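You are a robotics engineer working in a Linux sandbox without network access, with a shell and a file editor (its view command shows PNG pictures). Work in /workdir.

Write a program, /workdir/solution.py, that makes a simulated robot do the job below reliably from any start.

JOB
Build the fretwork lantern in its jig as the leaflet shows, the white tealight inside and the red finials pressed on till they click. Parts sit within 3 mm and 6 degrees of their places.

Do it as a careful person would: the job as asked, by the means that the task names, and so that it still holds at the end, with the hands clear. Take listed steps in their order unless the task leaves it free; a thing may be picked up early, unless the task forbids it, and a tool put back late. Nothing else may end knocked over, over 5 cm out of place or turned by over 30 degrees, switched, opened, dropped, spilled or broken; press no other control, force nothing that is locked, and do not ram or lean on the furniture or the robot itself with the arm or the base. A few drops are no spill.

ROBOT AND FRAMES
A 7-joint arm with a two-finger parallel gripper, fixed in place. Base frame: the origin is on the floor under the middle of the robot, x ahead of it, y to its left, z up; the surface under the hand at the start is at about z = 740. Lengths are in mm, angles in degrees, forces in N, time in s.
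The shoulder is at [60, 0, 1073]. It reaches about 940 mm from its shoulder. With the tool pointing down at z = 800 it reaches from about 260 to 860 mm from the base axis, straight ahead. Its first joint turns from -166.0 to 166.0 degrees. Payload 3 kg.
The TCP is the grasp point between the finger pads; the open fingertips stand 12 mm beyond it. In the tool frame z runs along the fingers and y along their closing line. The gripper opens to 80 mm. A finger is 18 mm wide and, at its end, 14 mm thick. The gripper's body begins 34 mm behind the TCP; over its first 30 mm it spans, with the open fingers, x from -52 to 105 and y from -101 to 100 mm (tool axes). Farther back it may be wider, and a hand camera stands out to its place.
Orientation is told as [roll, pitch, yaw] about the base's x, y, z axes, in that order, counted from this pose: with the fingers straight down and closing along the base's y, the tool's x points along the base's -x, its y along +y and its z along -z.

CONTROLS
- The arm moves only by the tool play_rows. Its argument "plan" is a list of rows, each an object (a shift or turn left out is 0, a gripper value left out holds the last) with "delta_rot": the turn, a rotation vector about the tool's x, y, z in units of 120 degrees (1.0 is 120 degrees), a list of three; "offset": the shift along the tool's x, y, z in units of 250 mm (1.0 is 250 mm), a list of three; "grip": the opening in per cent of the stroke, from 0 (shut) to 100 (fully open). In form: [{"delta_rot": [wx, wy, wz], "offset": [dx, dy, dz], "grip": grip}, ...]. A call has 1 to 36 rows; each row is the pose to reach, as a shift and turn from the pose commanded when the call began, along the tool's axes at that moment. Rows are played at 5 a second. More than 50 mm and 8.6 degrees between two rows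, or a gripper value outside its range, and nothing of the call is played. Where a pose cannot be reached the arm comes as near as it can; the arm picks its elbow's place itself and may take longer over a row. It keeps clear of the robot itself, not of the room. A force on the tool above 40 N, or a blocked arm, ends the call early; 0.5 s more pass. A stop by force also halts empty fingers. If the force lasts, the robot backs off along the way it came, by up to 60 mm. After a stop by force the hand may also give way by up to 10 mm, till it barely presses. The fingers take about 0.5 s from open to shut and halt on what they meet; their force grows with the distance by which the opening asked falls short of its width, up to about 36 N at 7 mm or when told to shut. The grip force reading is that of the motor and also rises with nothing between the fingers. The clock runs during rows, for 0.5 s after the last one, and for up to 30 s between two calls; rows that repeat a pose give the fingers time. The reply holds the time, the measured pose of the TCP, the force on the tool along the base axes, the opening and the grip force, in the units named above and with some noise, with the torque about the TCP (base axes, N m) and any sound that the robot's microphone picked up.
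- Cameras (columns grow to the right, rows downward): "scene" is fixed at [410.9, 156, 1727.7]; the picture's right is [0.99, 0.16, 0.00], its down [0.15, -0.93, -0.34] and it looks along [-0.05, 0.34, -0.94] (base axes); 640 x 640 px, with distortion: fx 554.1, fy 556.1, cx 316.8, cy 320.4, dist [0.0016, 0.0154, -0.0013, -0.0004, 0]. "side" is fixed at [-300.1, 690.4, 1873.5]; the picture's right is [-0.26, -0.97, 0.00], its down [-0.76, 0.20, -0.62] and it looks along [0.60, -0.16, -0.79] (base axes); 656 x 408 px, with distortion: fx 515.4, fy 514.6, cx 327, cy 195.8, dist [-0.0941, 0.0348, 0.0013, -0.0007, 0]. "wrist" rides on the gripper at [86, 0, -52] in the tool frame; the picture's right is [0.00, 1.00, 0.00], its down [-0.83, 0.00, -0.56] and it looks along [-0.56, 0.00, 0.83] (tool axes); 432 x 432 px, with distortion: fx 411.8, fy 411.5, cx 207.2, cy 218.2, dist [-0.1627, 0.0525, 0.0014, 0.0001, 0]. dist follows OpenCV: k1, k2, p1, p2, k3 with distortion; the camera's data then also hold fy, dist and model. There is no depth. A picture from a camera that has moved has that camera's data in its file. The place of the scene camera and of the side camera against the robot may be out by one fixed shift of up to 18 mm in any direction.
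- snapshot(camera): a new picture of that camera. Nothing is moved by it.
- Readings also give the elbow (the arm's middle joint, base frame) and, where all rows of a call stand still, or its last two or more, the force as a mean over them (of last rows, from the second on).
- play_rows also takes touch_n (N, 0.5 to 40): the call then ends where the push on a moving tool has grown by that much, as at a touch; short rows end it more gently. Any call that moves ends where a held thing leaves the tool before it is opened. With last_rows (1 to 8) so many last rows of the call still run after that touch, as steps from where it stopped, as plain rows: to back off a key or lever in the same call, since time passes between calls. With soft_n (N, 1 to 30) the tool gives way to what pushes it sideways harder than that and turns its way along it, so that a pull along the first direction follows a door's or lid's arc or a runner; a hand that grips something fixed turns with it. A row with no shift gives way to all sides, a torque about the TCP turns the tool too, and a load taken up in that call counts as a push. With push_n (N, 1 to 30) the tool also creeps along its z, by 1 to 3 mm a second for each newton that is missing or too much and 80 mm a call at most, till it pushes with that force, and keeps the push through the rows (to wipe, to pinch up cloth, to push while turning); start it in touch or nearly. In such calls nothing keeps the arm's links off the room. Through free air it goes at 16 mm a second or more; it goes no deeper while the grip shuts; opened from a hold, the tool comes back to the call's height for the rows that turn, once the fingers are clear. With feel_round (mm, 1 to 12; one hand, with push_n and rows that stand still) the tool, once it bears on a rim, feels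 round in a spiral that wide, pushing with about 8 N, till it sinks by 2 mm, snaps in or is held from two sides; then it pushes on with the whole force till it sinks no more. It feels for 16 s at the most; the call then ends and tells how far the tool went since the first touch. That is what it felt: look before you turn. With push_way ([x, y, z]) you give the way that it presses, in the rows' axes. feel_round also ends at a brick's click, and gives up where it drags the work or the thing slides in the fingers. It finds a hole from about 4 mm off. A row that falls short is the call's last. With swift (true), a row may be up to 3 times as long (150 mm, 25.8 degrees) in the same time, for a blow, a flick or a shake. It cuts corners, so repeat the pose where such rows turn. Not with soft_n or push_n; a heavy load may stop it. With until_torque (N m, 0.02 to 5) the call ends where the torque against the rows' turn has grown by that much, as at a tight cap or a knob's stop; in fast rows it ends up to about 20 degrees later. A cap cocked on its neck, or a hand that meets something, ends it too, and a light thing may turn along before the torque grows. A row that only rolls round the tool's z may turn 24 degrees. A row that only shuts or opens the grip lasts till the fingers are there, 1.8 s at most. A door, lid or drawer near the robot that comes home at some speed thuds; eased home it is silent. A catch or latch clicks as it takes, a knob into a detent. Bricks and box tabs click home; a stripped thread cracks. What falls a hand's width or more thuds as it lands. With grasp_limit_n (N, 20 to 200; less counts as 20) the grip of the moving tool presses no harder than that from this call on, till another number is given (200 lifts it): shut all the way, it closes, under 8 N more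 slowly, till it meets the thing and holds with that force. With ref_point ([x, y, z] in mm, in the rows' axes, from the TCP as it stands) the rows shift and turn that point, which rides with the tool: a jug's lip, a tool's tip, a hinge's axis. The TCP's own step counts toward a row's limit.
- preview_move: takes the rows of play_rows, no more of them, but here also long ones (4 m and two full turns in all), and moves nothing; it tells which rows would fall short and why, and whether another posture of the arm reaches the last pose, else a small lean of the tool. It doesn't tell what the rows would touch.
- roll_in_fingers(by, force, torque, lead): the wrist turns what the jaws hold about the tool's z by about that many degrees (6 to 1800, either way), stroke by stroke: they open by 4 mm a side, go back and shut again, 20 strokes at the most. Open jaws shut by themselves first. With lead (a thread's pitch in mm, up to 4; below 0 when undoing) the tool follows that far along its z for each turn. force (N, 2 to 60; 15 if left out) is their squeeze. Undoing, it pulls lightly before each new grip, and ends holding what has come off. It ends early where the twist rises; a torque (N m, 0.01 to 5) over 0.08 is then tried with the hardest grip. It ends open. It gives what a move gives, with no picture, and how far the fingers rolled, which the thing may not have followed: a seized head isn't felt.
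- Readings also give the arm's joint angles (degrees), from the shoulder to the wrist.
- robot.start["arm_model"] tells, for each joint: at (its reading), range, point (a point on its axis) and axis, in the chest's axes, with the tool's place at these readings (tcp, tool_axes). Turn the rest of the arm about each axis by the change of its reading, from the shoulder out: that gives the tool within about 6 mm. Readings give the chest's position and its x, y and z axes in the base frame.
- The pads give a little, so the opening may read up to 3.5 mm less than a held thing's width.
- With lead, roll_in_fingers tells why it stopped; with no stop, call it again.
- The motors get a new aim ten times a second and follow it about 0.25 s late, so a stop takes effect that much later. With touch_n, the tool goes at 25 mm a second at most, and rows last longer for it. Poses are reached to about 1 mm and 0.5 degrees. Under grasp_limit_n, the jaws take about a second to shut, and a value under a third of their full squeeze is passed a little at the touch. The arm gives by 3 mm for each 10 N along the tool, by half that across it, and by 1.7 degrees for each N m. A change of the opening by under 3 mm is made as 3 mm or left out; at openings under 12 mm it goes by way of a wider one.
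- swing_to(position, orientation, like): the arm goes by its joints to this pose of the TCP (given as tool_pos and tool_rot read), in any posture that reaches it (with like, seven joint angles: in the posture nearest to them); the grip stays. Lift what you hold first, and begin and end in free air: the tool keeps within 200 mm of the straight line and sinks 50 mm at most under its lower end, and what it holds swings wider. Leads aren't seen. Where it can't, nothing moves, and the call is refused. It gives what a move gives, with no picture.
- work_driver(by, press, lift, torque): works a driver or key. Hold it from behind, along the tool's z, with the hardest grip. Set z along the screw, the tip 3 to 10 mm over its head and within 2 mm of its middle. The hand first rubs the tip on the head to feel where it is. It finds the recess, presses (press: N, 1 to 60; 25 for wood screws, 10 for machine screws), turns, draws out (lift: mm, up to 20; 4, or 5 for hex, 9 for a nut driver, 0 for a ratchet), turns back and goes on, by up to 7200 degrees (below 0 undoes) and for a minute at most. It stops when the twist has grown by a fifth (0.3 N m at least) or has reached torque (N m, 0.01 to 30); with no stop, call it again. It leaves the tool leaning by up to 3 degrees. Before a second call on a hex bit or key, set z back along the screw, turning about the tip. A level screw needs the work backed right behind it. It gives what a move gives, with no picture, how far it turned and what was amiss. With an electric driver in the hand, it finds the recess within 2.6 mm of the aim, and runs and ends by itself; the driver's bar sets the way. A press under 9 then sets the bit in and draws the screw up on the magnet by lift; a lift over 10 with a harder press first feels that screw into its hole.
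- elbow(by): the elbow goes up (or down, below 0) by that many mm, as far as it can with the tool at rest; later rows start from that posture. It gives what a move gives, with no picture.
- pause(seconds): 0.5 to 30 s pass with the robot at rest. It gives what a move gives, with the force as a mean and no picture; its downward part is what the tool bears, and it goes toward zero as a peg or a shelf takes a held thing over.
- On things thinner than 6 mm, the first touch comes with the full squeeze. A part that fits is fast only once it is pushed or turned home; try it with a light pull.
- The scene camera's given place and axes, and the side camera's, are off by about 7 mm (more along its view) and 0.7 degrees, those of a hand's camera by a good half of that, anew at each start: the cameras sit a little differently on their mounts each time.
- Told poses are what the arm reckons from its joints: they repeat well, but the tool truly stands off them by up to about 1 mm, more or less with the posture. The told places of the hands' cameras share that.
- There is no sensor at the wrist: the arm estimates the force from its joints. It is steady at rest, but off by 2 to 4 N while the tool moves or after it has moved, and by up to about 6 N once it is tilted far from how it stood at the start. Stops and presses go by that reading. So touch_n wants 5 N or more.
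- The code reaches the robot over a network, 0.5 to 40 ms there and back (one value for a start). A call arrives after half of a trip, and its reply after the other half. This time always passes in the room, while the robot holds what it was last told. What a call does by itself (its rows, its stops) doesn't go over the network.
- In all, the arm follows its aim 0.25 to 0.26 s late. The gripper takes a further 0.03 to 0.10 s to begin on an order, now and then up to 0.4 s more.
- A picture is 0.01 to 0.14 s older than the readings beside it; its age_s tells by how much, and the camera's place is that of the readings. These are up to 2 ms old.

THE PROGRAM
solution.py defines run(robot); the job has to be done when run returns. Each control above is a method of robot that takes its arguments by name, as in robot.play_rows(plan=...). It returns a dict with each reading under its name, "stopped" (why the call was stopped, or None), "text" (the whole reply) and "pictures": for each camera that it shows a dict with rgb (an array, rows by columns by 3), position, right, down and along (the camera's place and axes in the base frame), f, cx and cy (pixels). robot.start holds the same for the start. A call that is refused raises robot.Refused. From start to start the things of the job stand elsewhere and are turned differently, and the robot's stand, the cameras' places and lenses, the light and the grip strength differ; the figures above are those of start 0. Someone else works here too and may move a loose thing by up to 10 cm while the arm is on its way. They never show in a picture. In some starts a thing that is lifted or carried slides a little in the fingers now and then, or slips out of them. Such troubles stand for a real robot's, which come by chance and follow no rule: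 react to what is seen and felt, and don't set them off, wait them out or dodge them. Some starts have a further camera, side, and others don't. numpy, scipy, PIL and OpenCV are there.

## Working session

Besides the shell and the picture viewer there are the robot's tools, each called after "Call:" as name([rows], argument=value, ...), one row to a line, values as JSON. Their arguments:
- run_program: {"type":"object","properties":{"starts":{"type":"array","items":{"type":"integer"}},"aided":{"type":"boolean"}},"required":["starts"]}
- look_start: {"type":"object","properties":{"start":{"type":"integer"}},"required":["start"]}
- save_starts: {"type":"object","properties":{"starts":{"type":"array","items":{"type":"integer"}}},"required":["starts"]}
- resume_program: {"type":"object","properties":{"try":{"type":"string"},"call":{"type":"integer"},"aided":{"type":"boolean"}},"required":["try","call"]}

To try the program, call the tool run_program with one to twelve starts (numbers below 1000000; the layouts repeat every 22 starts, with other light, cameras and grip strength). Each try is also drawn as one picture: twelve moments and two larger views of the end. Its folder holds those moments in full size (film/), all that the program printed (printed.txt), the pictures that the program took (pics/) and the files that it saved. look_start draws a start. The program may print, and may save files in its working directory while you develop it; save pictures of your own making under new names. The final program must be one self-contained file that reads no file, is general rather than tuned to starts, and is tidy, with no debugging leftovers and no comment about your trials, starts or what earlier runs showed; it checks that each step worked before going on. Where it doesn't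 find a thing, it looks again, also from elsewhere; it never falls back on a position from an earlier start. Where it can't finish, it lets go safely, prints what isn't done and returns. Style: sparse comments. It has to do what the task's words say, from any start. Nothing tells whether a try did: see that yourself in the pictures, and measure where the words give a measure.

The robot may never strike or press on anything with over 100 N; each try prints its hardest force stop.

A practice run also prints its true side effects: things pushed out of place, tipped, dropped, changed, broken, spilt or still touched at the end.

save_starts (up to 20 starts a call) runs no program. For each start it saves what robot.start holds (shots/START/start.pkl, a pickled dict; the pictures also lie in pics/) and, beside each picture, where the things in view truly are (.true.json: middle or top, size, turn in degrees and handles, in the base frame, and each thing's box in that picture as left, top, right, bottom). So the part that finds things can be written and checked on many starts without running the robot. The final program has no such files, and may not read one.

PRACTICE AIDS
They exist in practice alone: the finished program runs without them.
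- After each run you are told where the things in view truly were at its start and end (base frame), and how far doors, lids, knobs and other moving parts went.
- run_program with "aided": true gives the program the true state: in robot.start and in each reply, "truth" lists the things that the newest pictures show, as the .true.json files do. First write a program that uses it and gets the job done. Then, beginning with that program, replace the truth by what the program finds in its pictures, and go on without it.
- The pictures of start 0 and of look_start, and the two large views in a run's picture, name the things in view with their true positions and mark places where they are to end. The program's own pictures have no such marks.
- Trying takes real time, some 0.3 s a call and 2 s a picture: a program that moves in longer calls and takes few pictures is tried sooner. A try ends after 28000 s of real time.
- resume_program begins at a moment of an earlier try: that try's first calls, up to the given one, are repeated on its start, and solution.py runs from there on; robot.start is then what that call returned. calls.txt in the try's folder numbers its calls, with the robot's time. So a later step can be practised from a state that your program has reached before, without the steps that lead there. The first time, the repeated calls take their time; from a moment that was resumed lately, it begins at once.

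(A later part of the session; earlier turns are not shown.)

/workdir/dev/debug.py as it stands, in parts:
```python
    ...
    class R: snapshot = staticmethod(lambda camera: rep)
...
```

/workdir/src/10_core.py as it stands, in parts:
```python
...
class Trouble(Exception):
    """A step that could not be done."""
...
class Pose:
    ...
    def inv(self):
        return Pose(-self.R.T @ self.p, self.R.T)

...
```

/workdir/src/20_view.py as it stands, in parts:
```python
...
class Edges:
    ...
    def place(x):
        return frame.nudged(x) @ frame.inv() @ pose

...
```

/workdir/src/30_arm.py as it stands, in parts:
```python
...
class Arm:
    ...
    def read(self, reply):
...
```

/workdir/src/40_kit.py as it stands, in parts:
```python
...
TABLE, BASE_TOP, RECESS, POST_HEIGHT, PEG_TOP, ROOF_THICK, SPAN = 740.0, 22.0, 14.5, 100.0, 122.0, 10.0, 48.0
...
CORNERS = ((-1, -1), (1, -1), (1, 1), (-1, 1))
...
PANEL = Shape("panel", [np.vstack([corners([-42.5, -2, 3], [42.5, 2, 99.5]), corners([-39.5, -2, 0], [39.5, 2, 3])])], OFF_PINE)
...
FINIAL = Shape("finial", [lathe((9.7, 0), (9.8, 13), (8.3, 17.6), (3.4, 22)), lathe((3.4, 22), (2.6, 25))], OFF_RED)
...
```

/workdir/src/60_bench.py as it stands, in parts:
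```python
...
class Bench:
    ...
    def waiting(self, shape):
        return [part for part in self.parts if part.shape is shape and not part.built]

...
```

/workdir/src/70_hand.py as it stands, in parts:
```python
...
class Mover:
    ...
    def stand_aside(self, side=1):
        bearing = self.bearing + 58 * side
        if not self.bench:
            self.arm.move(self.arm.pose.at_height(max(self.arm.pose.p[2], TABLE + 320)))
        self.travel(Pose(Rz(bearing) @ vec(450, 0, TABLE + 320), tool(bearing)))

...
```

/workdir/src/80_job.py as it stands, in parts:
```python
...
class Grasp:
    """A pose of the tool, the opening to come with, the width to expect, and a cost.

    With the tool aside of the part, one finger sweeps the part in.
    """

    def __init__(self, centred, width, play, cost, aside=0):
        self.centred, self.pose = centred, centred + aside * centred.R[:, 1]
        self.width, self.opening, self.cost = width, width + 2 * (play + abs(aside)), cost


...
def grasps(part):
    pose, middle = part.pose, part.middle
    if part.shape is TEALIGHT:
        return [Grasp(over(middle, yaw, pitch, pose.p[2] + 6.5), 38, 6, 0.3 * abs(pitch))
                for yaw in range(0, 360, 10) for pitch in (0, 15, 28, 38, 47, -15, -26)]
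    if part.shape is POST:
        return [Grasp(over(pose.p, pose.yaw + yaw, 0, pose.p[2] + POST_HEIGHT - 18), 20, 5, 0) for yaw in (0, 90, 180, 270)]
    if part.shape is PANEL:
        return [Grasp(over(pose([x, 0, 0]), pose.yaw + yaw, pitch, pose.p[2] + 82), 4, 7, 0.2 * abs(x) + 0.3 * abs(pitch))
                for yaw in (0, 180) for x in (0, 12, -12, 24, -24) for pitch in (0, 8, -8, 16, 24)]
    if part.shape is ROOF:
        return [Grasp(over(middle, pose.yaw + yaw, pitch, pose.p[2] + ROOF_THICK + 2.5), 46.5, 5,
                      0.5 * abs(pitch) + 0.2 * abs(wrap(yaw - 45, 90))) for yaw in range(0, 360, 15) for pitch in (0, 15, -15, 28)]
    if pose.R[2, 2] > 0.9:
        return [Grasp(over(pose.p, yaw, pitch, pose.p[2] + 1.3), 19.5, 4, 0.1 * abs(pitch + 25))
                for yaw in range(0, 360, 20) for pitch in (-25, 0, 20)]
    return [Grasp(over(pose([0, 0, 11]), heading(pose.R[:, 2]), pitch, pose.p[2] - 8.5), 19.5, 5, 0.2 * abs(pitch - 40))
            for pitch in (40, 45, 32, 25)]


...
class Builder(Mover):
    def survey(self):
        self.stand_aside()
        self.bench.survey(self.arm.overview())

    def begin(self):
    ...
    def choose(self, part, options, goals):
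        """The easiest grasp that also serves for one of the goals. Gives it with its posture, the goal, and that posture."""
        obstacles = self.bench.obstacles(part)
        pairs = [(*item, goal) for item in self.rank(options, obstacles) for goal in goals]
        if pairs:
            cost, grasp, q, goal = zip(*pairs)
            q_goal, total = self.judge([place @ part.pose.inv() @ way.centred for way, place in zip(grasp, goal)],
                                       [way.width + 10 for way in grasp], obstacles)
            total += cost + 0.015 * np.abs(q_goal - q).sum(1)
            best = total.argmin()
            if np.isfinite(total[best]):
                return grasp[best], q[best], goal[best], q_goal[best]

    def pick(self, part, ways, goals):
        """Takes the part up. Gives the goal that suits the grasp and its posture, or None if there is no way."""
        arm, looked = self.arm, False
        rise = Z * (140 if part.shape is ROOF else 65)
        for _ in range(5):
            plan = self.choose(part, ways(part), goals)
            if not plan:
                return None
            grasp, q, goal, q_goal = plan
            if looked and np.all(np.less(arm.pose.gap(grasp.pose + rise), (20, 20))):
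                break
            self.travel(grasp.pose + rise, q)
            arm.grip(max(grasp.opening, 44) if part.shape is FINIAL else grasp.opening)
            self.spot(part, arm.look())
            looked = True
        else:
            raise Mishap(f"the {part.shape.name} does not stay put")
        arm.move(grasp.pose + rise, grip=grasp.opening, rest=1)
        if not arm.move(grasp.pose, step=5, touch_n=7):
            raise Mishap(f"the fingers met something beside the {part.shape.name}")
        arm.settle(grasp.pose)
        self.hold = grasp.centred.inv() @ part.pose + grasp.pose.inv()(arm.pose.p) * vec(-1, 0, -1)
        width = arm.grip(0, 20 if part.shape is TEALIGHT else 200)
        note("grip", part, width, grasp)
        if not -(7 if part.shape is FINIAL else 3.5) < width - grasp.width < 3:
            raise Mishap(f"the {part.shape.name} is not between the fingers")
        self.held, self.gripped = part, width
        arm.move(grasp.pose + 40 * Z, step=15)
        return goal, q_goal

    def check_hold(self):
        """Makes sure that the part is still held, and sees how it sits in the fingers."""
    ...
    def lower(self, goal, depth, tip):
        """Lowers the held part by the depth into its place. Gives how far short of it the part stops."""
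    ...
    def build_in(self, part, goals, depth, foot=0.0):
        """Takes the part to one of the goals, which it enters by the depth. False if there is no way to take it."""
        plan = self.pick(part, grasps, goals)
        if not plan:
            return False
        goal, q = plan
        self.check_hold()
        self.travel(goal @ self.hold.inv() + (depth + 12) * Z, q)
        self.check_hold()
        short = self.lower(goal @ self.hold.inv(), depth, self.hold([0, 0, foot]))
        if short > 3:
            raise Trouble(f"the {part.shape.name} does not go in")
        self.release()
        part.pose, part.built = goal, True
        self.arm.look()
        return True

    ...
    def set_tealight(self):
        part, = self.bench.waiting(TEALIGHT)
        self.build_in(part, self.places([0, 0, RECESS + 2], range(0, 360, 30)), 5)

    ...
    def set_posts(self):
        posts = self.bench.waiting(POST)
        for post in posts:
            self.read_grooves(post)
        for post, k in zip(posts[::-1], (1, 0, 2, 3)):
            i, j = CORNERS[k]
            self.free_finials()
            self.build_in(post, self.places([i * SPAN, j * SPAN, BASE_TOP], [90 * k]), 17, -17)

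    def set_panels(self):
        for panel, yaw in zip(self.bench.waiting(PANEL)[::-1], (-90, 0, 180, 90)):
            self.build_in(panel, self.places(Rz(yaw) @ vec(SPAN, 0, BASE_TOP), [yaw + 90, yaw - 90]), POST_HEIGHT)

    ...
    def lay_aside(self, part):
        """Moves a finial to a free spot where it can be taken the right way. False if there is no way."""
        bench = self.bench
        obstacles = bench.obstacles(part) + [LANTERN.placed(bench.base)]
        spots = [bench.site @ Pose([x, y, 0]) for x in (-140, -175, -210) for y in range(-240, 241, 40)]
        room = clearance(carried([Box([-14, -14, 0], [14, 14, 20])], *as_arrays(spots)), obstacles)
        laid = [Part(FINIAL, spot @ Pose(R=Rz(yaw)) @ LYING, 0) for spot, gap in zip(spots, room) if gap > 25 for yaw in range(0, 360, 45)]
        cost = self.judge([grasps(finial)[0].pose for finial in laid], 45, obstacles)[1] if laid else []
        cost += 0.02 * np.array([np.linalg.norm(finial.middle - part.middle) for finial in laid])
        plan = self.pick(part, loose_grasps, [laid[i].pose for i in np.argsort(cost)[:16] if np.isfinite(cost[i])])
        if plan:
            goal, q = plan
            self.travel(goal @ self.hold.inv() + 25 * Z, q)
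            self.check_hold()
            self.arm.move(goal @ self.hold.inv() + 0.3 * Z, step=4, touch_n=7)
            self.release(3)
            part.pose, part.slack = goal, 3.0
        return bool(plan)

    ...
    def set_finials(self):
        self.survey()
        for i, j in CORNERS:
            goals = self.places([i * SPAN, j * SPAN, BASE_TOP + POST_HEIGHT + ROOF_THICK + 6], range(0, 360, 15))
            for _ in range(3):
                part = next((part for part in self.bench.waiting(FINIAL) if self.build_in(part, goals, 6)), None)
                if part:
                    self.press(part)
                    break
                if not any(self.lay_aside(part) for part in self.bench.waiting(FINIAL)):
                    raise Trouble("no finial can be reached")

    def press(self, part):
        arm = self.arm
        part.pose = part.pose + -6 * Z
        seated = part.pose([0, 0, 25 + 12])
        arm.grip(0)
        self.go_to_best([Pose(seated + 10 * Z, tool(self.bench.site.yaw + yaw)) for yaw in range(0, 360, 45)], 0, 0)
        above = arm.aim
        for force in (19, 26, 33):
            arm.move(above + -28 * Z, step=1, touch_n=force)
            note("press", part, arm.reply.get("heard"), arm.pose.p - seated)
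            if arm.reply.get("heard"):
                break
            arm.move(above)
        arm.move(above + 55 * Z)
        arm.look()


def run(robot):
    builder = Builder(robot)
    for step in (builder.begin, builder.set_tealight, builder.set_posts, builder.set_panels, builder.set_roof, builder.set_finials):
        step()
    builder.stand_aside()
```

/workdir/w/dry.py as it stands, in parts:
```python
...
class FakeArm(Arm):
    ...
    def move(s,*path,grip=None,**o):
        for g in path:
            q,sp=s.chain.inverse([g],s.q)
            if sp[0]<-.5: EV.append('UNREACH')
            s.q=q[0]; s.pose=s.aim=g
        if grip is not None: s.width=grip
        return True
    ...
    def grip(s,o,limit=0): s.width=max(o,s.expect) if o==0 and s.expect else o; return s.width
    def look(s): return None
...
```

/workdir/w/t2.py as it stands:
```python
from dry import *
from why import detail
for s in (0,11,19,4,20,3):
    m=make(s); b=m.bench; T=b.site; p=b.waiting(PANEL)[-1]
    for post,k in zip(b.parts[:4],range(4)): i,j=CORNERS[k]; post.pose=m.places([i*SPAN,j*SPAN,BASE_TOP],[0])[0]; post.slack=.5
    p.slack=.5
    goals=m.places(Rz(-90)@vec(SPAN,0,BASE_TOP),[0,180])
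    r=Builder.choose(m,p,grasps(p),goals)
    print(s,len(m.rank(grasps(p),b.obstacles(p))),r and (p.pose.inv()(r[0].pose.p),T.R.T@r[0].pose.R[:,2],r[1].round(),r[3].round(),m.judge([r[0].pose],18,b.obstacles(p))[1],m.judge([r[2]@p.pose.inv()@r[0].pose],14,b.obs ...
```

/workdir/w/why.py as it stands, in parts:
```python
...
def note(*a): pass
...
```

```bash
cd /workdir && python3 - <<'EOF'
p='src/80_job.py'; s=open(p).read()
s=s.replace('''    With the tool aside of the part, one finger sweeps the part in.
    """

    def __init__(self, centred, width, play, cost, aside=0):
        self.centred, self.pose = centred, centred + aside * centred.R[:, 1]
''','''    With the tool aside of the part, one finger sweeps the part in. It is let go by the drop above its place.
    """

    def __init__(self, centred, width, play, cost, aside=0, drop=0):
        self.centred, self.pose, self.drop = centred, centred + aside * centred.R[:, 1], drop
''')
s=s.replace('''4, 7, 0.2 * abs(x) + 0.3 * abs(pitch))
                for yaw in (0, 180) for x in (0, 12, -12, 24, -24) for pitch in (0, 8, -8, 16, 24)]''','''4, 7, 0.2 * abs(x) + 0.5 * abs(pitch), drop=0.4 * abs(pitch))
                for yaw in (0, 180) for x in (0, 12, -12, 24, -24) for pitch in (0, 8, -8, 16, 24, 32)]''')
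s=s.replace("38, 6, 0.3 * abs(pitch))","38, 6, 0.3 * abs(pitch), drop=2)")
s=s.replace("RECESS + 2], range(0, 360, 30)), 5)","RECESS], range(0, 360, 30)), BASE_TOP - RECESS)")
s=s.replace("19.5, 4, 0.1 * abs(pitch + 25))","19.5, 4, 0.1 * abs(pitch + 25), drop=2)")
s=s.replace("19.5, 5, 0.2 * abs(pitch - 40))","19.5, 5, 0.2 * abs(pitch - 40), drop=6)")
s=s.replace("[place @ part.pose.inv() @ way.centred for way","[place @ part.pose.inv() @ way.centred + way.drop * Z for way")
s=s.replace("        self.held, self.gripped = part, width\n","        self.held, self.grasp, self.gripped = part, grasp, width\n")
s=s.replace("self.lower(goal @ self.hold.inv(), depth, self","self.lower(goal @ self.hold.inv() + self.grasp.drop * Z, depth - self.grasp.drop, self")
s=s.replace("ROOF_THICK + 6], range(0, 360, 15))","ROOF_THICK], range(0, 360, 15))").replace("self.build_in(part, goals, 6)","self.build_in(part, goals, 12)")
s=s.replace("        part.pose = part.pose + -6 * Z\n","")
s=s.replace('''            self.check_hold()
            self.arm.move(goal @ self.hold.inv() + 0.3 * Z''','''            self.arm.move(goal @ self.hold.inv() + 0.3 * Z''')
a=s.index("def run(robot)")
s=s[:a]+'''    def let_go(self):
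        arm = self.arm
        note("let go", self.held)
        self.held = None
        arm.grip(min(arm.width + 10, 80))
        arm.move(arm.pose + 70 * Z, step=20)

    def persist(self, step):
        for attempt in range(6):
            try:
                if attempt:
                    self.survey()
                return step()
            except Mishap as mishap:
                note("MISHAP", None, mishap)
                self.arm.look()
                self.let_go()
        raise Trouble("it went wrong too often")


def run(robot):
    builder = Builder(robot)
    builder.begin()
    for step in (builder.set_tealight, builder.set_posts, builder.set_panels, builder.set_roof, builder.set_finials):
        builder.persist(step)
    builder.stand_aside()
'''
s=s.replace("\n\n\n    def let_go","\n\n    def let_go")
s=s.replace('''        for post, k in zip(posts[::-1], (1, 0, 2, 3)):''','''        for post, k in zip(posts[::-1], (1, 0, 2, 3)[-len(posts):]):''')
s=s.replace('''        for panel, yaw in zip(self.bench.waiting(PANEL)[::-1], (-90, 0, 180, 90)):''','''        panels = self.bench.waiting(PANEL)
        for panel, yaw in zip(panels[::-1], (-90, 0, 180, 90)[-len(panels):]):''')
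s=s.replace("        for i, j in CORNERS:\n            goals","        for i, j in CORNERS[sum(part.built for part in self.bench.parts if part.shape is FINIAL):]:\n            goals")
open(p,'w').write(s)
EOF
sed -i 's/r\[2\]@p.pose.inv()@r\[0\].pose\]/r[2]@p.pose.inv()@r[0].pose+r[0].drop*Z]/' w/t2.py; python3 w/t2.py; ./mk
```

```text
0 3 (array([-24.  ,   0.  ,  96.62]), array([ 0.  ,  0.41, -0.91]), array([ 65.,  74.,   2.,  37.,  23.,  63., 101.]), array([47., 60.,  0., 53.,  1., 92.,  2.]), array([7.33]), array([8.51]))
11 10 (array([ 0.  ,  0.  , 95.14]), array([ 0.  ,  0.14, -0.99]), array([ 30.,  68.,   1.,  45.,   6.,  63., -62.]), array([   8.,   31.,    0.,  107.,    1.,   51., -173.]), array([4.]), array([3.63]))
19 3 (array([-24.  ,   0.  ,  96.62]), array([ 0.  ,  0.41, -0.91]), array([ 65.,  74.,   2.,  37.,  23.,  63., 101.]), array([47., 60.,  0., 53.,  1., 92.,  2.]), array([7.37]), array([8.53]))
4 10 (array([ 0.,  0., 94.]), array([ 0.,  0., -1.]), array([ 65.,  72.,  -0.,  37.,  -0.,  71., -70.]), array([39., 37., -0., 97., -0., 45., -6.]), array([7.4]), array([1.75]))
20 10 (array([ 0.,  0., 94.]), array([ 0.,  0., -1.]), array([ 65.,  72.,   0.,  36.,   0.,  71., -70.]), array([39., 37.,  0., 97.,  0., 45., -6.]), array([7.54]), array([1.75]))
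3 10 (array([ 0.,  0., 94.]), array([ 0.,  0., -1.]), array([ 29.,  63.,   0.,  54.,   0.,  63., -61.]), array([  4.,  27.,   0., 115.,   0.,  38.,   4.]), array([0.44]), array([1.75]))
1200 solution.py
```

Call:
run_program(starts=[0,4,6,12,14,21], aided=true)

```text
start 0: the program ran to its end; ended at 1 s after 2 calls; force stops 0; side effects: none; picture: runs/011_start0/film.png
truly, at the start (base frame, mm): white tealight middle [694.0, 299.0, 748.0], turned 72.0 degrees; lantern roof middle [386.0, 349.0, 755.0], turned -155.0 degrees; grooved post middle [298.0, 595.0, 815.0], turned -45.0 degrees; fretwork panel middle [213.0, 680.0, 794.0], turned -45.0 degrees; grooved post middle [337.0, 634.0, 815.0], turned 45.0 degrees; fretwork panel middle [252.0, 719.0, 794.0], turned -45.0 degrees; grooved post middle [377.0, 674.0, 815.0], turned 45.0 degrees; fretwork panel middle [292.0, 759.0, 794.0], turned -45.0 degrees; grooved post middle [416.0, 713.0, 815.0], turned -45.0 degrees; fretwork panel middle [332.0, 798.0, 794.0], turned -45.0 degrees; red finial middle [506.0, 663.0, 750.0], turned -91.0 degrees; red finial middle [727.0, 419.0, 750.0], turned -39.0 degrees; red finial middle [694.0, 491.0, 750.0], turned 142.0 degrees; red finial middle [746.0, 456.0, 750.0], turned 116.0 degrees
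truly, at the end (base frame, mm): white tealight middle [694.0, 299.0, 748.0], turned 72.0 degrees; lantern roof middle [386.0, 349.0, 755.0], turned -155.0 degrees; grooved post middle [298.0, 595.0, 815.0], turned -45.0 degrees; fretwork panel middle [213.0, 680.0, 794.0], turned -45.0 degrees; grooved post middle [337.0, 634.0, 815.0], turned 45.0 degrees; fretwork panel middle [252.0, 719.0, 794.0], turned -45.0 degrees; grooved post middle [377.0, 674.0, 815.0], turned 45.0 degrees; fretwork panel middle [292.0, 759.0, 794.0], turned -45.0 degrees; grooved post middle [416.0, 713.0, 815.0], turned -45.0 degrees; fretwork panel middle [332.0, 798.0, 794.0], turned -45.0 degrees; red finial middle [506.0, 663.0, 750.0], turned -91.0 degrees; red finial middle [727.0, 419.0, 750.0], turned -39.0 degrees; red finial middle [694.0, 491.0, 750.0], turned 142.0 degrees; red finial middle [746.0, 456.0, 750.0], turned 116.0 degrees
lear = clear and arm.swing(Pose(p[0], R[0]), q)
                      ~~~~~~~~~^^^^^^^^^^^^^^^^^^^^^
  File "solution.py", line 434, in swing
    self.read(self.robot.swing_to(position=goal.p.tolist(), orientation=angles.tolist(), like=like.tolist()))
              ~~~~~~~~~~~~~~~~~~~^^^^^^^^^^^^^^^^^^^^^^^^^^^^^^^^^^^^^^^^^^^^^^^^^^^^^^^^^^^^^^^^^^^^^^^^^^^
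           ~~~~~~~~~~~~^^
Refused: it found no way there; nothing moved

clock 1.0 real 1

start 4: the program ran to its end; ended at 243 s after 193 calls; force stops 0; side effects: ln panel3 is still touched; picture: runs/011_start4/film.png
truly, at the start (base frame, mm): white tealight middle [769.0, 214.0, 748.0], turned -75.0 degrees; lantern roof middle [495.0, 238.0, 755.0], turned 104.0 degrees; grooved post middle [368.0, 524.0, 815.0], turned -45.0 degrees; fretwork panel middle [284.0, 609.0, 794.0], turned -45.0 degrees; grooved post middle [408.0, 564.0, 815.0], turned 45.0 degrees; fretwork panel middle [323.0, 648.0, 794.0], turned -45.0 degrees; grooved post middle [448.0, 603.0, 815.0], turned 45.0 degrees; fretwork panel middle [363.0, 688.0, 794.0], turned -45.0 degrees; grooved post middle [487.0, 643.0, 815.0], turned -45.0 degrees; fretwork panel middle [402.0, 728.0, 794.0], turned -45.0 degrees; red finial middle [671.0, 306.0, 750.0], turned -50.0 degrees; red finial middle [536.0, 619.0, 750.0], turned -150.0 degrees; red finial middle [713.0, 434.0, 750.0], turned -147.0 degrees; red finial middle [844.0, 280.0, 750.0], turned -110.0 degrees; lantern base middle [548.0, 463.0, 751.0], turned -45.0 degrees; leaflet middle [665.0, 690.0, 873.0], turned -44.0 degrees
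truly, at the end (base frame, mm): white tealight middle [549.0, 464.0, 763.0], turned -30.0 degrees; lantern roof middle [495.0, 238.0, 755.0], turned 104.0 degrees; grooved post middle [481.0, 464.0, 815.0], turned -45.0 degrees; fretwork panel middle [284.0, 609.0, 794.0], turned -45.0 degrees; grooved post middle [548.0, 531.0, 814.0], turned -135.0 degrees; fretwork panel middle [323.0, 648.0, 794.0], turned -45.0 degrees; grooved post middle [549.0, 395.0, 815.0], turned 44.0 degrees; fretwork panel middle [363.0, 688.0, 794.0], turned -45.0 degrees; grooved post middle [621.0, 468.0, 816.0], turned 135.0 degrees; fretwork panel middle [584.0, 430.0, 846.0], turned -135.0 degrees; red finial middle [671.0, 306.0, 750.0], turned -50.0 degrees; red finial middle [536.0, 619.0, 750.0], turned -150.0 degrees; red finial middle [713.0, 434.0, 750.0], turned -147.0 degrees; red finial middle [844.0, 280.0, 750.0], turned -110.0 degrees; lantern base middle [549.0, 463.0, 751.0], turned -45.0 degrees; leaflet middle [665.0, 690.0, 873.0], turned -44.0 degrees
y: _run(robot)
         ~~~~^^^^^^^
  File "solution.py", line 1137, in run
    builder.persist(step)
    ~~~~~~~~~~~~~~~^^^^^^
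  File "solution.py", line 1125, in persist
    return step()
  File "solution.py", line 1052, in set_panels
    self.build_in(panel, self.places(Rz(yaw) @ vec(SPAN, 0, BASE_TOP), [yaw + 90, yaw - 90]), POST_HEIGHT)
    ~~~~~~~~~~~~~^^^^^^^^^^^^^^^^^^^^^^^^^^^^^^^^^^^^^^^^^^^^^^^^^^^^^^^^^^^^^^^^^^^^^^^^^^^^^^^^^^^^^^^^^
  File "solution.py", line 1017, in build_in
    raise Trouble(f"the {part.shape.name} does not go in")
<run_path>.Trouble: the panel does not go in

clock 243.1 real 181

start 6: the program crashed; ended at 222 s after 176 calls; force stops 0; side effects: ln post1 is still touched; picture: runs/011_start6/film.png
truly, at the start (base frame, mm): white tealight middle [888.0, -290.0, 748.0], turned -87.0 degrees; lantern roof middle [535.0, -259.0, 755.0], turned -57.0 degrees; grooved post middle [581.0, 210.0, 815.0], turned -90.0 degrees; fretwork panel middle [581.0, 330.0, 794.0], turned -90.0 degrees; grooved post middle [637.0, 210.0, 815.0], turned 0.0 degrees; fretwork panel middle [637.0, 330.0, 794.0], turned -90.0 degrees; grooved post middle [693.0, 210.0, 815.0], turned 0.0 degrees; fretwork panel middle [693.0, 330.0, 794.0], turned -90.0 degrees; grooved post middle [749.0, 210.0, 815.0], turned -90.0 degrees; fretwork panel middle [749.0, 330.0, 794.0], turned -90.0 degrees; red finial middle [763.0, -104.0, 750.0], turned -139.0 degrees; red finial middle [658.0, -95.0, 750.0], turned -161.0 degrees; red finial middle [721.0, -277.0, 750.0], turned 145.0 degrees; red finial middle [606.0, -75.0, 750.0], turned 91.0 degrees
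truly, at the end (base frame, mm): white tealight middle [665.0, 40.0, 763.0], turned 124.0 degrees; lantern roof middle [535.0, -259.0, 755.0], turned -57.0 degrees; grooved post middle [581.0, 210.0, 815.0], turned -90.0 degrees; fretwork panel middle [581.0, 330.0, 794.0], turned -90.0 degrees; grooved post middle [713.0, 88.0, 831.0], turned 180.0 degrees; fretwork panel middle [637.0, 330.0, 794.0], turned -90.0 degrees; grooved post middle [616.0, -8.0, 814.0], turned 0.0 degrees; fretwork panel middle [693.0, 330.0, 794.0], turned -90.0 degrees; grooved post middle [712.0, -8.0, 814.0], turned 90.0 degrees; fretwork panel middle [749.0, 330.0, 794.0], turned -90.0 degrees; red finial middle [763.0, -104.0, 750.0], turned -139.0 degrees; red finial middle [658.0, -95.0, 750.0], turned -161.0 degrees; red finial middle [721.0, -277.0, 750.0], turned 145.0 degrees; red finial middle [606.0, -75.0, 750.0], turned 91.0 degrees; lantern base middle [664.0, 40.0, 751.0], turned -90.0 degrees; leaflet middle [937.0, 123.0, 873.0], turned -93.0 degrees
 "solution.py", line 1196, in run
    try: _run(robot)
         ~~~~^^^^^^^
  File "solution.py", line 1137, in run
    builder.persist(step)
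    ~~~~~~~~~~~~~~~^^^^^^
  File "solution.py", line 1125, in persist
    return step()
  File "solution.py", line 1047, in set_posts
    self.build_in(post, self.places([i * SPAN, j * SPAN, BASE_TOP], [90 * k]), 17, -17)
    ~~~~~~~~~~~~~^^^^^^^^^^^^^^^^^^^^^^^^^^^^^^^^^^^^^^^^^^^^^^^^^^^^^^^^^^^^^^^^^^^^^^
  File "solution.py", line 1017, in build_in
    raise Trouble(f"the {part.shape.name} does not go in")
<run_path>.Trouble: the post does not go in

clock 222.0 real 150
Traceback (most recent call last):
  File "solution.py", line 1200, in run
    pickle.dump(dict(log=LOG, site=(b.bench.site.p, b.bench.site.R) if b.bench else None, base=(b.bench.base.p, b.bench.base.R) if b.bench else None), open('log.pkl', 'wb'))
    ~~~~~~~~~~~^^^^^^^^^^^^^^^^^^^^^^^^^^^^^^^^^^^^^^^^^^^^^^^^^^^^^^^^^^^^^^^^^^^^^^^^^^^^^^^^^^^^^^^^^^^^^^^^^^^^^^^^^^^^^^^^^^^^^^^^^^^^^^^^^^^^^^^^^^^^^^^^^^^^^^^^^^^^^^
_pickle.PicklingError: Can't pickle <class '<run_path>.Mishap'>: import of module '<run_path>' failed

start 12: the program ran to its end; ended at 615 s after 461 calls; force stops 0; side effects: none; picture: runs/011_start12/film.png
truly, at the start (base frame, mm): white tealight middle [636.0, -343.0, 748.0], turned 43.0 degrees; lantern roof middle [489.0, -129.0, 755.0], turned 29.0 degrees; grooved post middle [581.0, 160.0, 815.0], turned -90.0 degrees; fretwork panel middle [581.0, 280.0, 794.0], turned -90.0 degrees; grooved post middle [637.0, 160.0, 815.0], turned 0.0 degrees; fretwork panel middle [637.0, 280.0, 794.0], turned -90.0 degrees; grooved post middle [693.0, 160.0, 815.0], turned 0.0 degrees; fretwork panel middle [693.0, 280.0, 794.0], turned -90.0 degrees; grooved post middle [749.0, 160.0, 815.0], turned -90.0 degrees; fretwork panel middle [749.0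, 280.0, 794.0], turned -90.0 degrees; red finial middle [542.0, 31.0, 750.0], turned -147.0 degrees; red finial middle [753.0, -123.0, 750.0], turned 35.0 degrees; red finial middle [761.0, -239.0, 750.0], turned 140.0 degrees; red finial middle [897.0, -275.0, 750.0], turned -90.0 degrees
truly, at the end (base frame, mm): white tealight middle [661.0, -9.0, 768.0], turned 63.0 degrees; lantern roof middle [665.0, -10.0, 877.0], turned 0.0 degrees; grooved post middle [617.0, 38.0, 815.0], turned -90.0 degrees; fretwork panel middle [665.0, 39.0, 812.0], turned -180.0 degrees; grooved post middle [713.0, 38.0, 814.0], turned 180.0 degrees; fretwork panel middle [617.0, -10.0, 812.0], turned -90.0 degrees; grooved post middle [617.0, -58.0, 814.0], turned 0.0 degrees; fretwork panel middle [712.0, -9.0, 812.0], turned -90.0 degrees; grooved post middle [713.0, -58.0, 815.0], turned 90.0 degrees; fretwork panel middle [665.0, -58.0, 812.0], turned -180.0 degrees; red finial middle [713.0, -58.0, 885.0], turned -103.0 degrees; red finial middle [713.0, 38.0, 885.0], turned -72.0 degrees; red finial middle [617.0, 38.0, 885.0], turned -153.0 degrees; red finial middle [617.0, -58.0, 885.0], turned -75.0 degrees
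clock 614.7 real 412

start 14: the program crashed; ended at 207 s after 162 calls; force stops 0; side effects: ln post2 is still touched; picture: runs/011_start14/film.png
truly, at the start (base frame, mm): white tealight middle [654.0, -201.0, 748.0], turned 60.0 degrees; lantern roof middle [510.0, -214.0, 755.0], turned 60.0 degrees; grooved post middle [581.0, 160.0, 815.0], turned -90.0 degrees; fretwork panel middle [581.0, 280.0, 794.0], turned -90.0 degrees; grooved post middle [637.0, 160.0, 815.0], turned 0.0 degrees; fretwork panel middle [637.0, 280.0, 794.0], turned -90.0 degrees; grooved post middle [693.0, 160.0, 815.0], turned 0.0 degrees; fretwork panel middle [693.0, 280.0, 794.0], turned -90.0 degrees; grooved post middle [749.0, 160.0, 815.0], turned -90.0 degrees; fretwork panel middle [749.0, 280.0, 794.0], turned -90.0 degrees; red finial middle [810.0, -414.0, 750.0], turned 155.0 degrees; red finial middle [890.0, -135.0, 750.0], turned -96.0 degrees; red finial middle [533.0, 64.0, 750.0], turned -172.0 degrees; red finial middle [820.0, -298.0, 750.0], turned 112.0 degrees; lantern base middle [665.0, -10.0, 751.0], turned -90.0 degrees
truly, at the end (base frame, mm): white tealight middle [660.0, -8.0, 768.0], turned 63.0 degrees; lantern roof middle [510.0, -214.0, 755.0], turned 60.0 degrees; grooved post middle [581.0, 160.0, 815.0], turned -90.0 degrees; fretwork panel middle [581.0, 280.0, 794.0], turned -90.0 degrees; grooved post middle [637.0, 160.0, 815.0], turned 0.0 degrees; fretwork panel middle [637.0, 280.0, 794.0], turned -90.0 degrees; grooved post middle [616.0, -58.0, 831.0], turned 0.0 degrees; fretwork panel middle [693.0, 280.0, 794.0], turned -90.0 degrees; grooved post middle [765.0, -58.0, 768.0], turned 90.0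 degrees; fretwork panel middle [749.0, 280.0, 794.0], turned -90.0 degrees; red finial middle [456.0, 37.0, 750.0], turned 7.0 degrees; red finial middle [964.0, -160.0, 750.0], turned -110.0 degrees; red finial middle [533.0, 64.0, 750.0], turned -172.0 degrees; red finial middle [820.0, -298.0, 750.0], turned 112.0 degrees; lantern base middle [665.0, -10.0, 751.0], turned -90.0 degrees; leaflet middle [927.0, 121.0, 873.0], turned -92.0 degrees
 "solution.py", line 1196, in run
    try: _run(robot)
         ~~~~^^^^^^^
  File "solution.py", line 1137, in run
    builder.persist(step)
    ~~~~~~~~~~~~~~~^^^^^^
  File "solution.py", line 1125, in persist
    return step()
  File "solution.py", line 1047, in set_posts
    self.build_in(post, self.places([i * SPAN, j * SPAN, BASE_TOP], [90 * k]), 17, -17)
    ~~~~~~~~~~~~~^^^^^^^^^^^^^^^^^^^^^^^^^^^^^^^^^^^^^^^^^^^^^^^^^^^^^^^^^^^^^^^^^^^^^^
  File "solution.py", line 1017, in build_in
    raise Trouble(f"the {part.shape.name} does not go in")
<run_path>.Trouble: the post does not go in

clock 207.1 real 140
Traceback (most recent call last):
  File "solution.py", line 1200, in run
    pickle.dump(dict(log=LOG, site=(b.bench.site.p, b.bench.site.R) if b.bench else None, base=(b.bench.base.p, b.bench.base.R) if b.bench else None), open('log.pkl', 'wb'))
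    ~~~~~~~~~~~^^^^^^^^^^^^^^^^^^^^^^^^^^^^^^^^^^^^^^^^^^^^^^^^^^^^^^^^^^^^^^^^^^^^^^^^^^^^^^^^^^^^^^^^^^^^^^^^^^^^^^^^^^^^^^^^^^^^^^^^^^^^^^^^^^^^^^^^^^^^^^^^^^^^^^^^^^^^^^
_pickle.PicklingError: Can't pickle <class '<run_path>.Mishap'>: import of module '<run_path>' failed

start 21: the program ran to its end; ended at 401 s after 315 calls; force stops 0; side effects: ln finial2 is still touched; ln roof is still touched; picture: runs/011_start21/film.png
truly, at the start (base frame, mm): white tealight middle [284.0, -530.0, 748.0], turned 150.0 degrees; lantern roof middle [332.0, -683.0, 755.0], turned -124.0 degrees; grooved post middle [489.0, -333.0, 815.0], turned -135.0 degrees; fretwork panel middle [573.0, -248.0, 794.0], turned -135.0 degrees; grooved post middle [528.0, -373.0, 815.0], turned -45.0 degrees; fretwork panel middle [613.0, -288.0, 794.0], turned -135.0 degrees; grooved post middle [568.0, -412.0, 815.0], turned -45.0 degrees; fretwork panel middle [653.0, -327.0, 794.0], turned -135.0 degrees; grooved post middle [607.0, -452.0, 815.0], turned -135.0 degrees; fretwork panel middle [692.0, -367.0, 794.0], turned -135.0 degrees; red finial middle [133.0, -769.0, 750.0], turned 18.0 degrees; red finial middle [222.0, -638.0, 750.0], turned 12.0 degrees; red finial middle [182.0, -524.0, 750.0], turned 138.0 degrees; red finial middle [250.0, -811.0, 750.0], turned 56.0 degrees; lantern base middle [428.0, -513.0, 751.0], turned -135.0 degrees; leaflet middle [662.0, -637.0, 873.0], turned -138.0 degrees
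truly, at the end (base frame, mm): white tealight middle [426.0, -508.0, 768.0], turned 156.0 degrees; lantern roof middle [429.0, -512.0, 877.0], turned -136.0 degrees; grooved post middle [429.0, -444.0, 815.0], turned -135.0 degrees; fretwork panel middle [462.0, -478.0, 812.0], turned 135.0 degrees; grooved post middle [496.0, -512.0, 815.0], turned 135.0 degrees; fretwork panel middle [395.0, -477.0, 812.0], turned -135.0 degrees; grooved post middle [361.0, -511.0, 815.0], turned -45.0 degrees; fretwork panel middle [462.0, -547.0, 812.0], turned -135.0 degrees; grooved post middle [462.0, -605.0, 764.0], turned 80.0 degrees; fretwork panel middle [395.0, -547.0, 812.0], turned 133.0 degrees; red finial middle [133.0, -769.0, 750.0], turned 18.0 degrees; red finial middle [222.0, -638.0, 750.0], turned 12.0 degrees; red finial middle [349.0, -517.0, 886.0], turned -168.0 degrees; red finial middle [250.0, -811.0, 750.0], turned 56.0 degrees; lantern base middle [428.0, -512.0, 751.0], turned -135.0 degrees; leaflet middle [662.0, -637.0, 873.0], turned -138.0 degrees
"solution.py", line 1125, in persist
    return step()
  File "solution.py", line 1091, in set_finials
    part = next((part for part in self.bench.waiting(FINIAL) if self.build_in(part, goals, 12)), None)
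  File "solution.py", line 1091, in <genexpr>
    part = next((part for part in self.bench.waiting(FINIAL) if self.build_in(part, goals, 12)), None)
                                                                ~~~~~~~~~~~~~^^^^^^^^^^^^^^^^^
  File "solution.py", line 1017, in build_in
    raise Trouble(f"the {part.shape.name} does not go in")
<run_path>.Trouble: the finial does not go in

clock 400.9 real 283
```

```bash
cd /workdir && sed -i 's/note("MISHAP", None, mishap)/note("MISHAP", None, str(mishap))/' src/80_job.py; for s in 21; do echo == $s; grep -vE "^\s+(File|~|\^)|grooves" runs/011_start$s/notes.txt | sed 's/array//g; s/  */ /g' | cut -c1-190 | head -90; done
```

```text
== 21
mount [-2.67 -0.05 -3.29 0.16 0.38 0.14] je [ 0. 0.06 -0.07 0.03 -0.01 0. -0.02] site [ 427.44 -512.48 739.62] -45.01 base [-0.05 -0.06 0. 0. 0. 0.01]
 69.1 #11 spot tealight 0.87 moved [ 1.2 -0.71 -0. ] 0.0 site [ -88.68 -113.86 -0. ] ('true', ([-0.22, 0.26, -0.11]))
 75.4 #11 grip tealight 36.9 F 17.9 [-0.1 0. -2.7] err [ 0.24 0.12 0.14 -0.35 0.09 -0.07] rot [ 0. 0. -70.] q [-67. 36. -0. 119. 1. 25. 2.]
 76.5 #12 hold tealight 0.71 shift [-7.19 0.07 6.91] [-0.04 2.13 0. ] w 36.9 ('true', ([-0.1, -0.3, 9.7]), 0)
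 76.5 #12 SLID tealight z 798.7 F [ 0. 0.3 -2.9] 
 80.2 #13 hold tealight 0.66 shift [ 0.22 -0. -0.2 ] [0.01 0. 0. ] w 36.9 ('true', ([-0.4, 0.1, 9.2]), 2)
 83.0 #13 entry tealight [-0.1 0.52 -0.69] z 788.9 F [ 0.4 0.9 -3. ] 
 84.5 #13 lowered tealight [ 0.04 0.39 -0.72] z 780.4 F [-2. -0.6 -0.1] 
 106.8 #19 spot post 0.84 moved [0.12 0.09 0. ] 0.0 site [ 84.34 170.08 22. ] ('true', ([-0.35, -0.11, 3.38]))
 112.1 #19 grip post 19.8 F 28.1 [ 0.3 1. -0.9] err [-0.08 -0.48 0.26 -0.16 0.21 0.3 ] rot [ 0. 0. 135.] q [ -40. 43. 1. 88. -1. 49. -173.]
 113.2 #20 hold post 0.69 shift [ 0.16 -0.08 15.34] [ 0.04 -0.4 0. ] w 19.8 ('true', ([-0.4, -0.8, 41.1]), 0)
 113.2 #20 SLID post z 896.1 F [-1.2 0.4 -3.1] 
 120.6 #21 hold post 0.57 shift [2.11 0.16 2.6 ] [ 0.35 -5.21 0.04] w 19.8 ('true', ([-0.1, 0.1, 40.6]), 0)
 120.6 #21 SLID post z 899.6 F [-2.6 -1.5 -2.1] 
 125.4 #21 entry post [-0.07 0.11 0.03] z 893.2 F [-2.5 0.5 -2.5] 
 128.9 #21 lowered post [ 0.11 -0.39 -1.27] z 871.9 F [-2. 0.7 -0.6] 
 135.2 #23 spot post 0.73 moved [-0.03 0.23 -0. ] 0.1 site [ 28. 169.94 22. ] ('true', ([0.58, 0.15, 3.38]))
 141.2 #23 grip post 19.8 F 28.2 [ 0. 0.6 -0.4] err [-0.39 -0.11 0.17 0.15 0.09 -0.08] rot [ -0. 0. -45.] q [-38. 34. -1. 103. 1. 43. 5.]
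 142.3 #24 hold post 0.75 shift [ 0.12 0.06 12.23] [-0.31 -0.64 0.02] w 19.8 ('true', ([-0.5, 0.6, 40.4]), 0)
 142.3 #24 SLID post z 895.4 F [-1.6 0.2 -2.5] 
 146.5 #25 hold post 0.63 shift [-0.12 -0.04 -0.02] [0.02 0.39 0.01] w 19.8 ('true', ([ 0. , 0.2, 40.8]), 1)
 149.0 #25 entry post [-0.26 0.12 -0.06] z 887.6 F [-2.3 -0.3 -0.4] 
 152.5 #25 lowered post [ 0.46 0.09 -2.15] z 865.5 F [-0.3 -0.5 -1.2] 
 159.8 #27 spot post 0.88 moved [-0.06 -0.19 0. ] 0.1 site [-27.73 169.84 22. ] ('true', ([ 0.04, -0.2 , 3.38]))
 165.7 #27 grip post 19.5 F 28.0 [-0.7 -0.9 -0.6] err [-0.09 0.12 -0.6 0.41 0.15 -0.09] rot [-0. 0. 45.] q [-38. 26. 0. 117. -0. 36. -83.]
 166.9 #28 hold post 0.97 shift [ 0.16 -0.04 0.94] [-0.63 -0.37 -0.01] w 19.8 ('true', ([ 0.1, 0.3, 41.8]), 1)
 174.4 #29 hold post 0.94 shift [0.35 0.05 1.59] [-0.63 -0.66 -0. ] w 19.8 ('true', ([ 0.2, 0. , 41.6]), 1)
 177.0 #29 entry post [0.52 0.02 0.11] z 875.4 F [-1.5 -0.1 -2.1] 
 180.5 #29 lowered post [0.29 0.61 0.72] z 856.0 F [-1.7 1.7 4.1] 
 188.3 #31 spot post 0.88 moved [-0.5 -0.1 0. ] 0.1 site [-83.94 169.84 22. ] ('true', ([0.78, 0.05, 3.38]))
 196.4 #31 grip post 19.5 F 27.7 [ 0.4 -1.7 -0.1] err [ 0.35 -0.42 -0.57 0.14 -0.01 0.15] rot [ -0. -0. -45.] q [-40. 19. 2. 129. -1. 32. 8.]
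 197.5 #32 hold post 0.92 shift [-0.02 0. 0.73] [-0.63 0.2 -0. ] w 19.8 ('true', ([-0.5, 0.8, 41.9]), 1)
 201.3 #33 hold post 0.87 shift [0.46 0. 1.11] [-0.65 -0.4 -0.01] w 19.8 ('true', ([-0.7, 0.7, 41.1]), 1)
 202.8 #33 entry post [0.09 0.36 0.26] z 876.0 F [-1.3 0.2 -2.1] 
 206.3 #33 lowered post [0.09 0.4 0.37] z 856.1 F [-1.6 -0.6 2.2] 
 213.2 #35 spot panel 0.95 moved [ 0.06 -0.31 0. ] 0.1 site [ 84.26 289.83 4. ] ('true', ([0.01, 0.18, 0.63]))
 218.5 #35 grip panel 3.4 F 28.0 [-0.1 0.4 1.3] err [ 0.39 -0.53 0.09 0.42 -0.22 -0.35] rot [-0. -0. 45.] q [-30. 48. 0. 80. -0. 51. -75.]
 219.6 #36 hold panel 1.00 shift [-2.22 0.02 4.04] [-0.68 1.01 0.37] w 3.4 ('true', ([-0.6, 0.7, 43.9]), 1)
 219.6 #36 SLID panel z 877.9 F [-0.9 1. -1.9] 
 225.3 #37 hold panel 0.90 shift [-1.55 0.08 2.08] [ 0.07 2.47 -0.07] w 3.4 ('true', ([-0.4, 1.1, 43.8]), 1)
 225.3 #37 SLID panel z 971.8 F [-0.4 0. -1.1] 
 227.5 #37 entry panel [-0.35 0.3 0.73] z 964.9 F [-0.5 -0.3 -1.1] 
 234.2 #37 lowered panel [-0.27 -0.24 -0.64] z 860.6 F [-1.5 0.4 -1.5] 
 240.8 #39 spot panel 0.84 moved [-0.16 -0.29 -0. ] 0.0 site [ 28.1 289.68 4. ] ('true', ([0.81, 0.57, 0.64]))
 246.8 #39 grip panel 3.4 F 27.9 [-0.6 -0.9 0. ] err [ 0.13 0.45 -0.19 -0.08 -0.13 -0.25] rot [ 0. -0. 45.] q [-29. 39. 0. 97. -0. 44. -74.]
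 247.9 #40 hold panel 0.94 shift [ 0.98 0.11 -1.03] [ 0.16 -0.23 -0.16] w 3.4 ('true', ([-0.3, 0.2, 44.1]), 0)
 252.9 #41 hold panel 0.94 shift [-1.28 0.15 1.69] [0.1 0.81 0.03] w 3.4 ('true', ([-0.3, -0.2, 44.3]), 0)
 255.2 #41 entry panel [ 0.31 -0.42 -0.02] z 958.8 F [-1.2 -0.4 -0.9] 
 261.9 #41 lowered panel [-0.01 -0.26 0.2 ] z 856.0 F [-0.4 -0.1 2.5] 
 269.7 #43 spot panel 0.96 moved [-0. -0.14 -0. ] 0.0 site [-27.9 289.9 4. ] ('true', ([ 0.25, -0.2 , 0.63]))
 275.7 #43 grip panel 3.4 F 28.3 [-0.9 -1.1 -0.8] err [ 0.43 -0.19 -0.37 -0.08 0.07 0.11] rot [ 0. 0. 45.] q [-28. 32. 0. 111. -0. 38. -72.]
 276.8 #44 hold panel 0.96 shift [-1.19 0.1 1.83] [0.24 0.53 0.08] w 3.4 ('true', ([-0.9, -0.4, 43.8]), 0)
 283.3 #45 hold panel 0.87 shift [-0.49 0.17 1.71] [ 0.1 0.9 -0.09] w 3.4 ('true', ([-0.4, 0.1, 44.2]), 0)
 287.1 #45 entry panel [ 0.48 -0.1 0.63] z 959.5 F [-1.8 -1.4 -1.2] 
 293.9 #45 lowered panel [ 0.34 -0.51 -0.24] z 855.6 F [-2.5 0.5 1.2] 
 301.4 #47 spot panel 0.95 moved [ 0.01 -0.38 -0. ] 0.0 site [-83.72 289.74 4. ] ('true', ([-0.18, 0.44, 0.63]))
 307.4 #47 grip panel 3.4 F 28.4 [ 0.2 -0.9 -1.9] err [-0.04 -0.14 -0.14 0.12 -0.14 -0.12] rot [-0. -0. 45.] q [-26. 25. 0. 123. 0. 32. -71.]
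 308.5 #48 hold panel 0.93 shift [ 1.39 0.08 -1.51] [-0.22 -0.6 -0.23] w 3.4 ('true', ([-0.4, -0. , 44.1]), 0)
 314.2 #49 hold panel 0.80 shift [ 1.7 -0.09 5.24] [-0.1 -2.41 0.1 ] w 3.4 ('true', ([-0.2, 0.7, 43.8]), 0)
 314.2 #49 SLID panel z 968.8 F [ 0.4 -1. -0.8] 
 317.2 #49 entry panel [-0.25 0.24 0.22] z 964.2 F [-0.9 -0.9 -2.7] 
 324.0 #49 lowered panel [ 0.47 0.08 -1.14] z 859.8 F [ 0.1 -1.1 -0.1] 
 338.0 #52 spot roof 1.00 moved [ 0.47 1.56 -0.01] 0.1 site [ 52.64 -187.65 -0.01] ('true', ([ 0.06, -0.62, 10.39]))
 347.2 #52 grip roof 46.3 F 28.3 [-1.5 0.7 -1. ] err [ 0.17 0.35 0.15 -0.02 -0.12 -0.3 ] rot [ 0. -0. -79.] q [-67. 57. -1. 76. 2. 46. 10.]
 348.3 #53 hold roof 0.93 shift [-0.77 0.05 0.92] [-0.03 1.01 0.11] w 46.3 ('true', ([-1. , -0.2, 8.7]), 0)
 354.3 #54 hold roof 0.76 shift [-1.02 -0.09 2.34] [0.06 2.46 0.06] w 46.3 ('true', ([-0.7, 0.8, 9.2]), 0)
 356.6 #54 entry roof [ 0.26 0.1 -0.11] z 911.1 F [-0.4 1. -3.1] 
 360.3 #54 lowered roof [ 0.16 -0.3 -0.01] z 886.3 F [-1.8 -0.4 1.4] 
 375.2 #57 spot finial 1.00 moved [2.04 0.77 0. ] 6.7 site [-153.77 -180.41 9.8 ] ('true', ([-0.56, 0.39, 0.58]))
 383.0 #57 grip finial 19.2 F 27.9 [-0.1 -1.3 0.2] err [ 0.59 -0.27 0.12 -0.31 -0.18 0.17] rot [ 0. 25. 141.] q [-116. 42. 25. 130. -57. -6. -183.]
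 384.1 #58 hold finial 0.64 shift [-14.27 0.1 11.74] [-0. 0.86 -0.02] w 19.2 ('true', ([-3.6, -0.3, 3.3]), 90)
 384.1 #58 SLID finial z 795.5 F [ 0.4 0.3 -1.1] 
 396.6 #59 hold finial 0.54 shift [ 0.86 0.02 -6.22] [-0.01 9.04 -0.01] w 19.2 ('true', ([-3.5, 0.3, 3.8]), 1)
 396.6 #59 SLID finial z 898.4 F [-0.4 -2.2 -0.6] 
 399.3 #59 entry finial [ 0.3 -0.38 -0.07] z 888.0 F [ 0.2 1.2 -0.1] 
 400.9 >> stopped in row 6: the force on the tool changed by as much as was asked; the commanded pose now lies on the row's line, as far along as the tool got {'stopped in row 6': "the force
 400.9 #59 lowered finial [ 0.4 -1.1 4.45] z 883.5 F [ 1. -0.1 -0.5] STOP
Traceback (most recent call last):
<run_path>.Trouble: the finial does not go in
```

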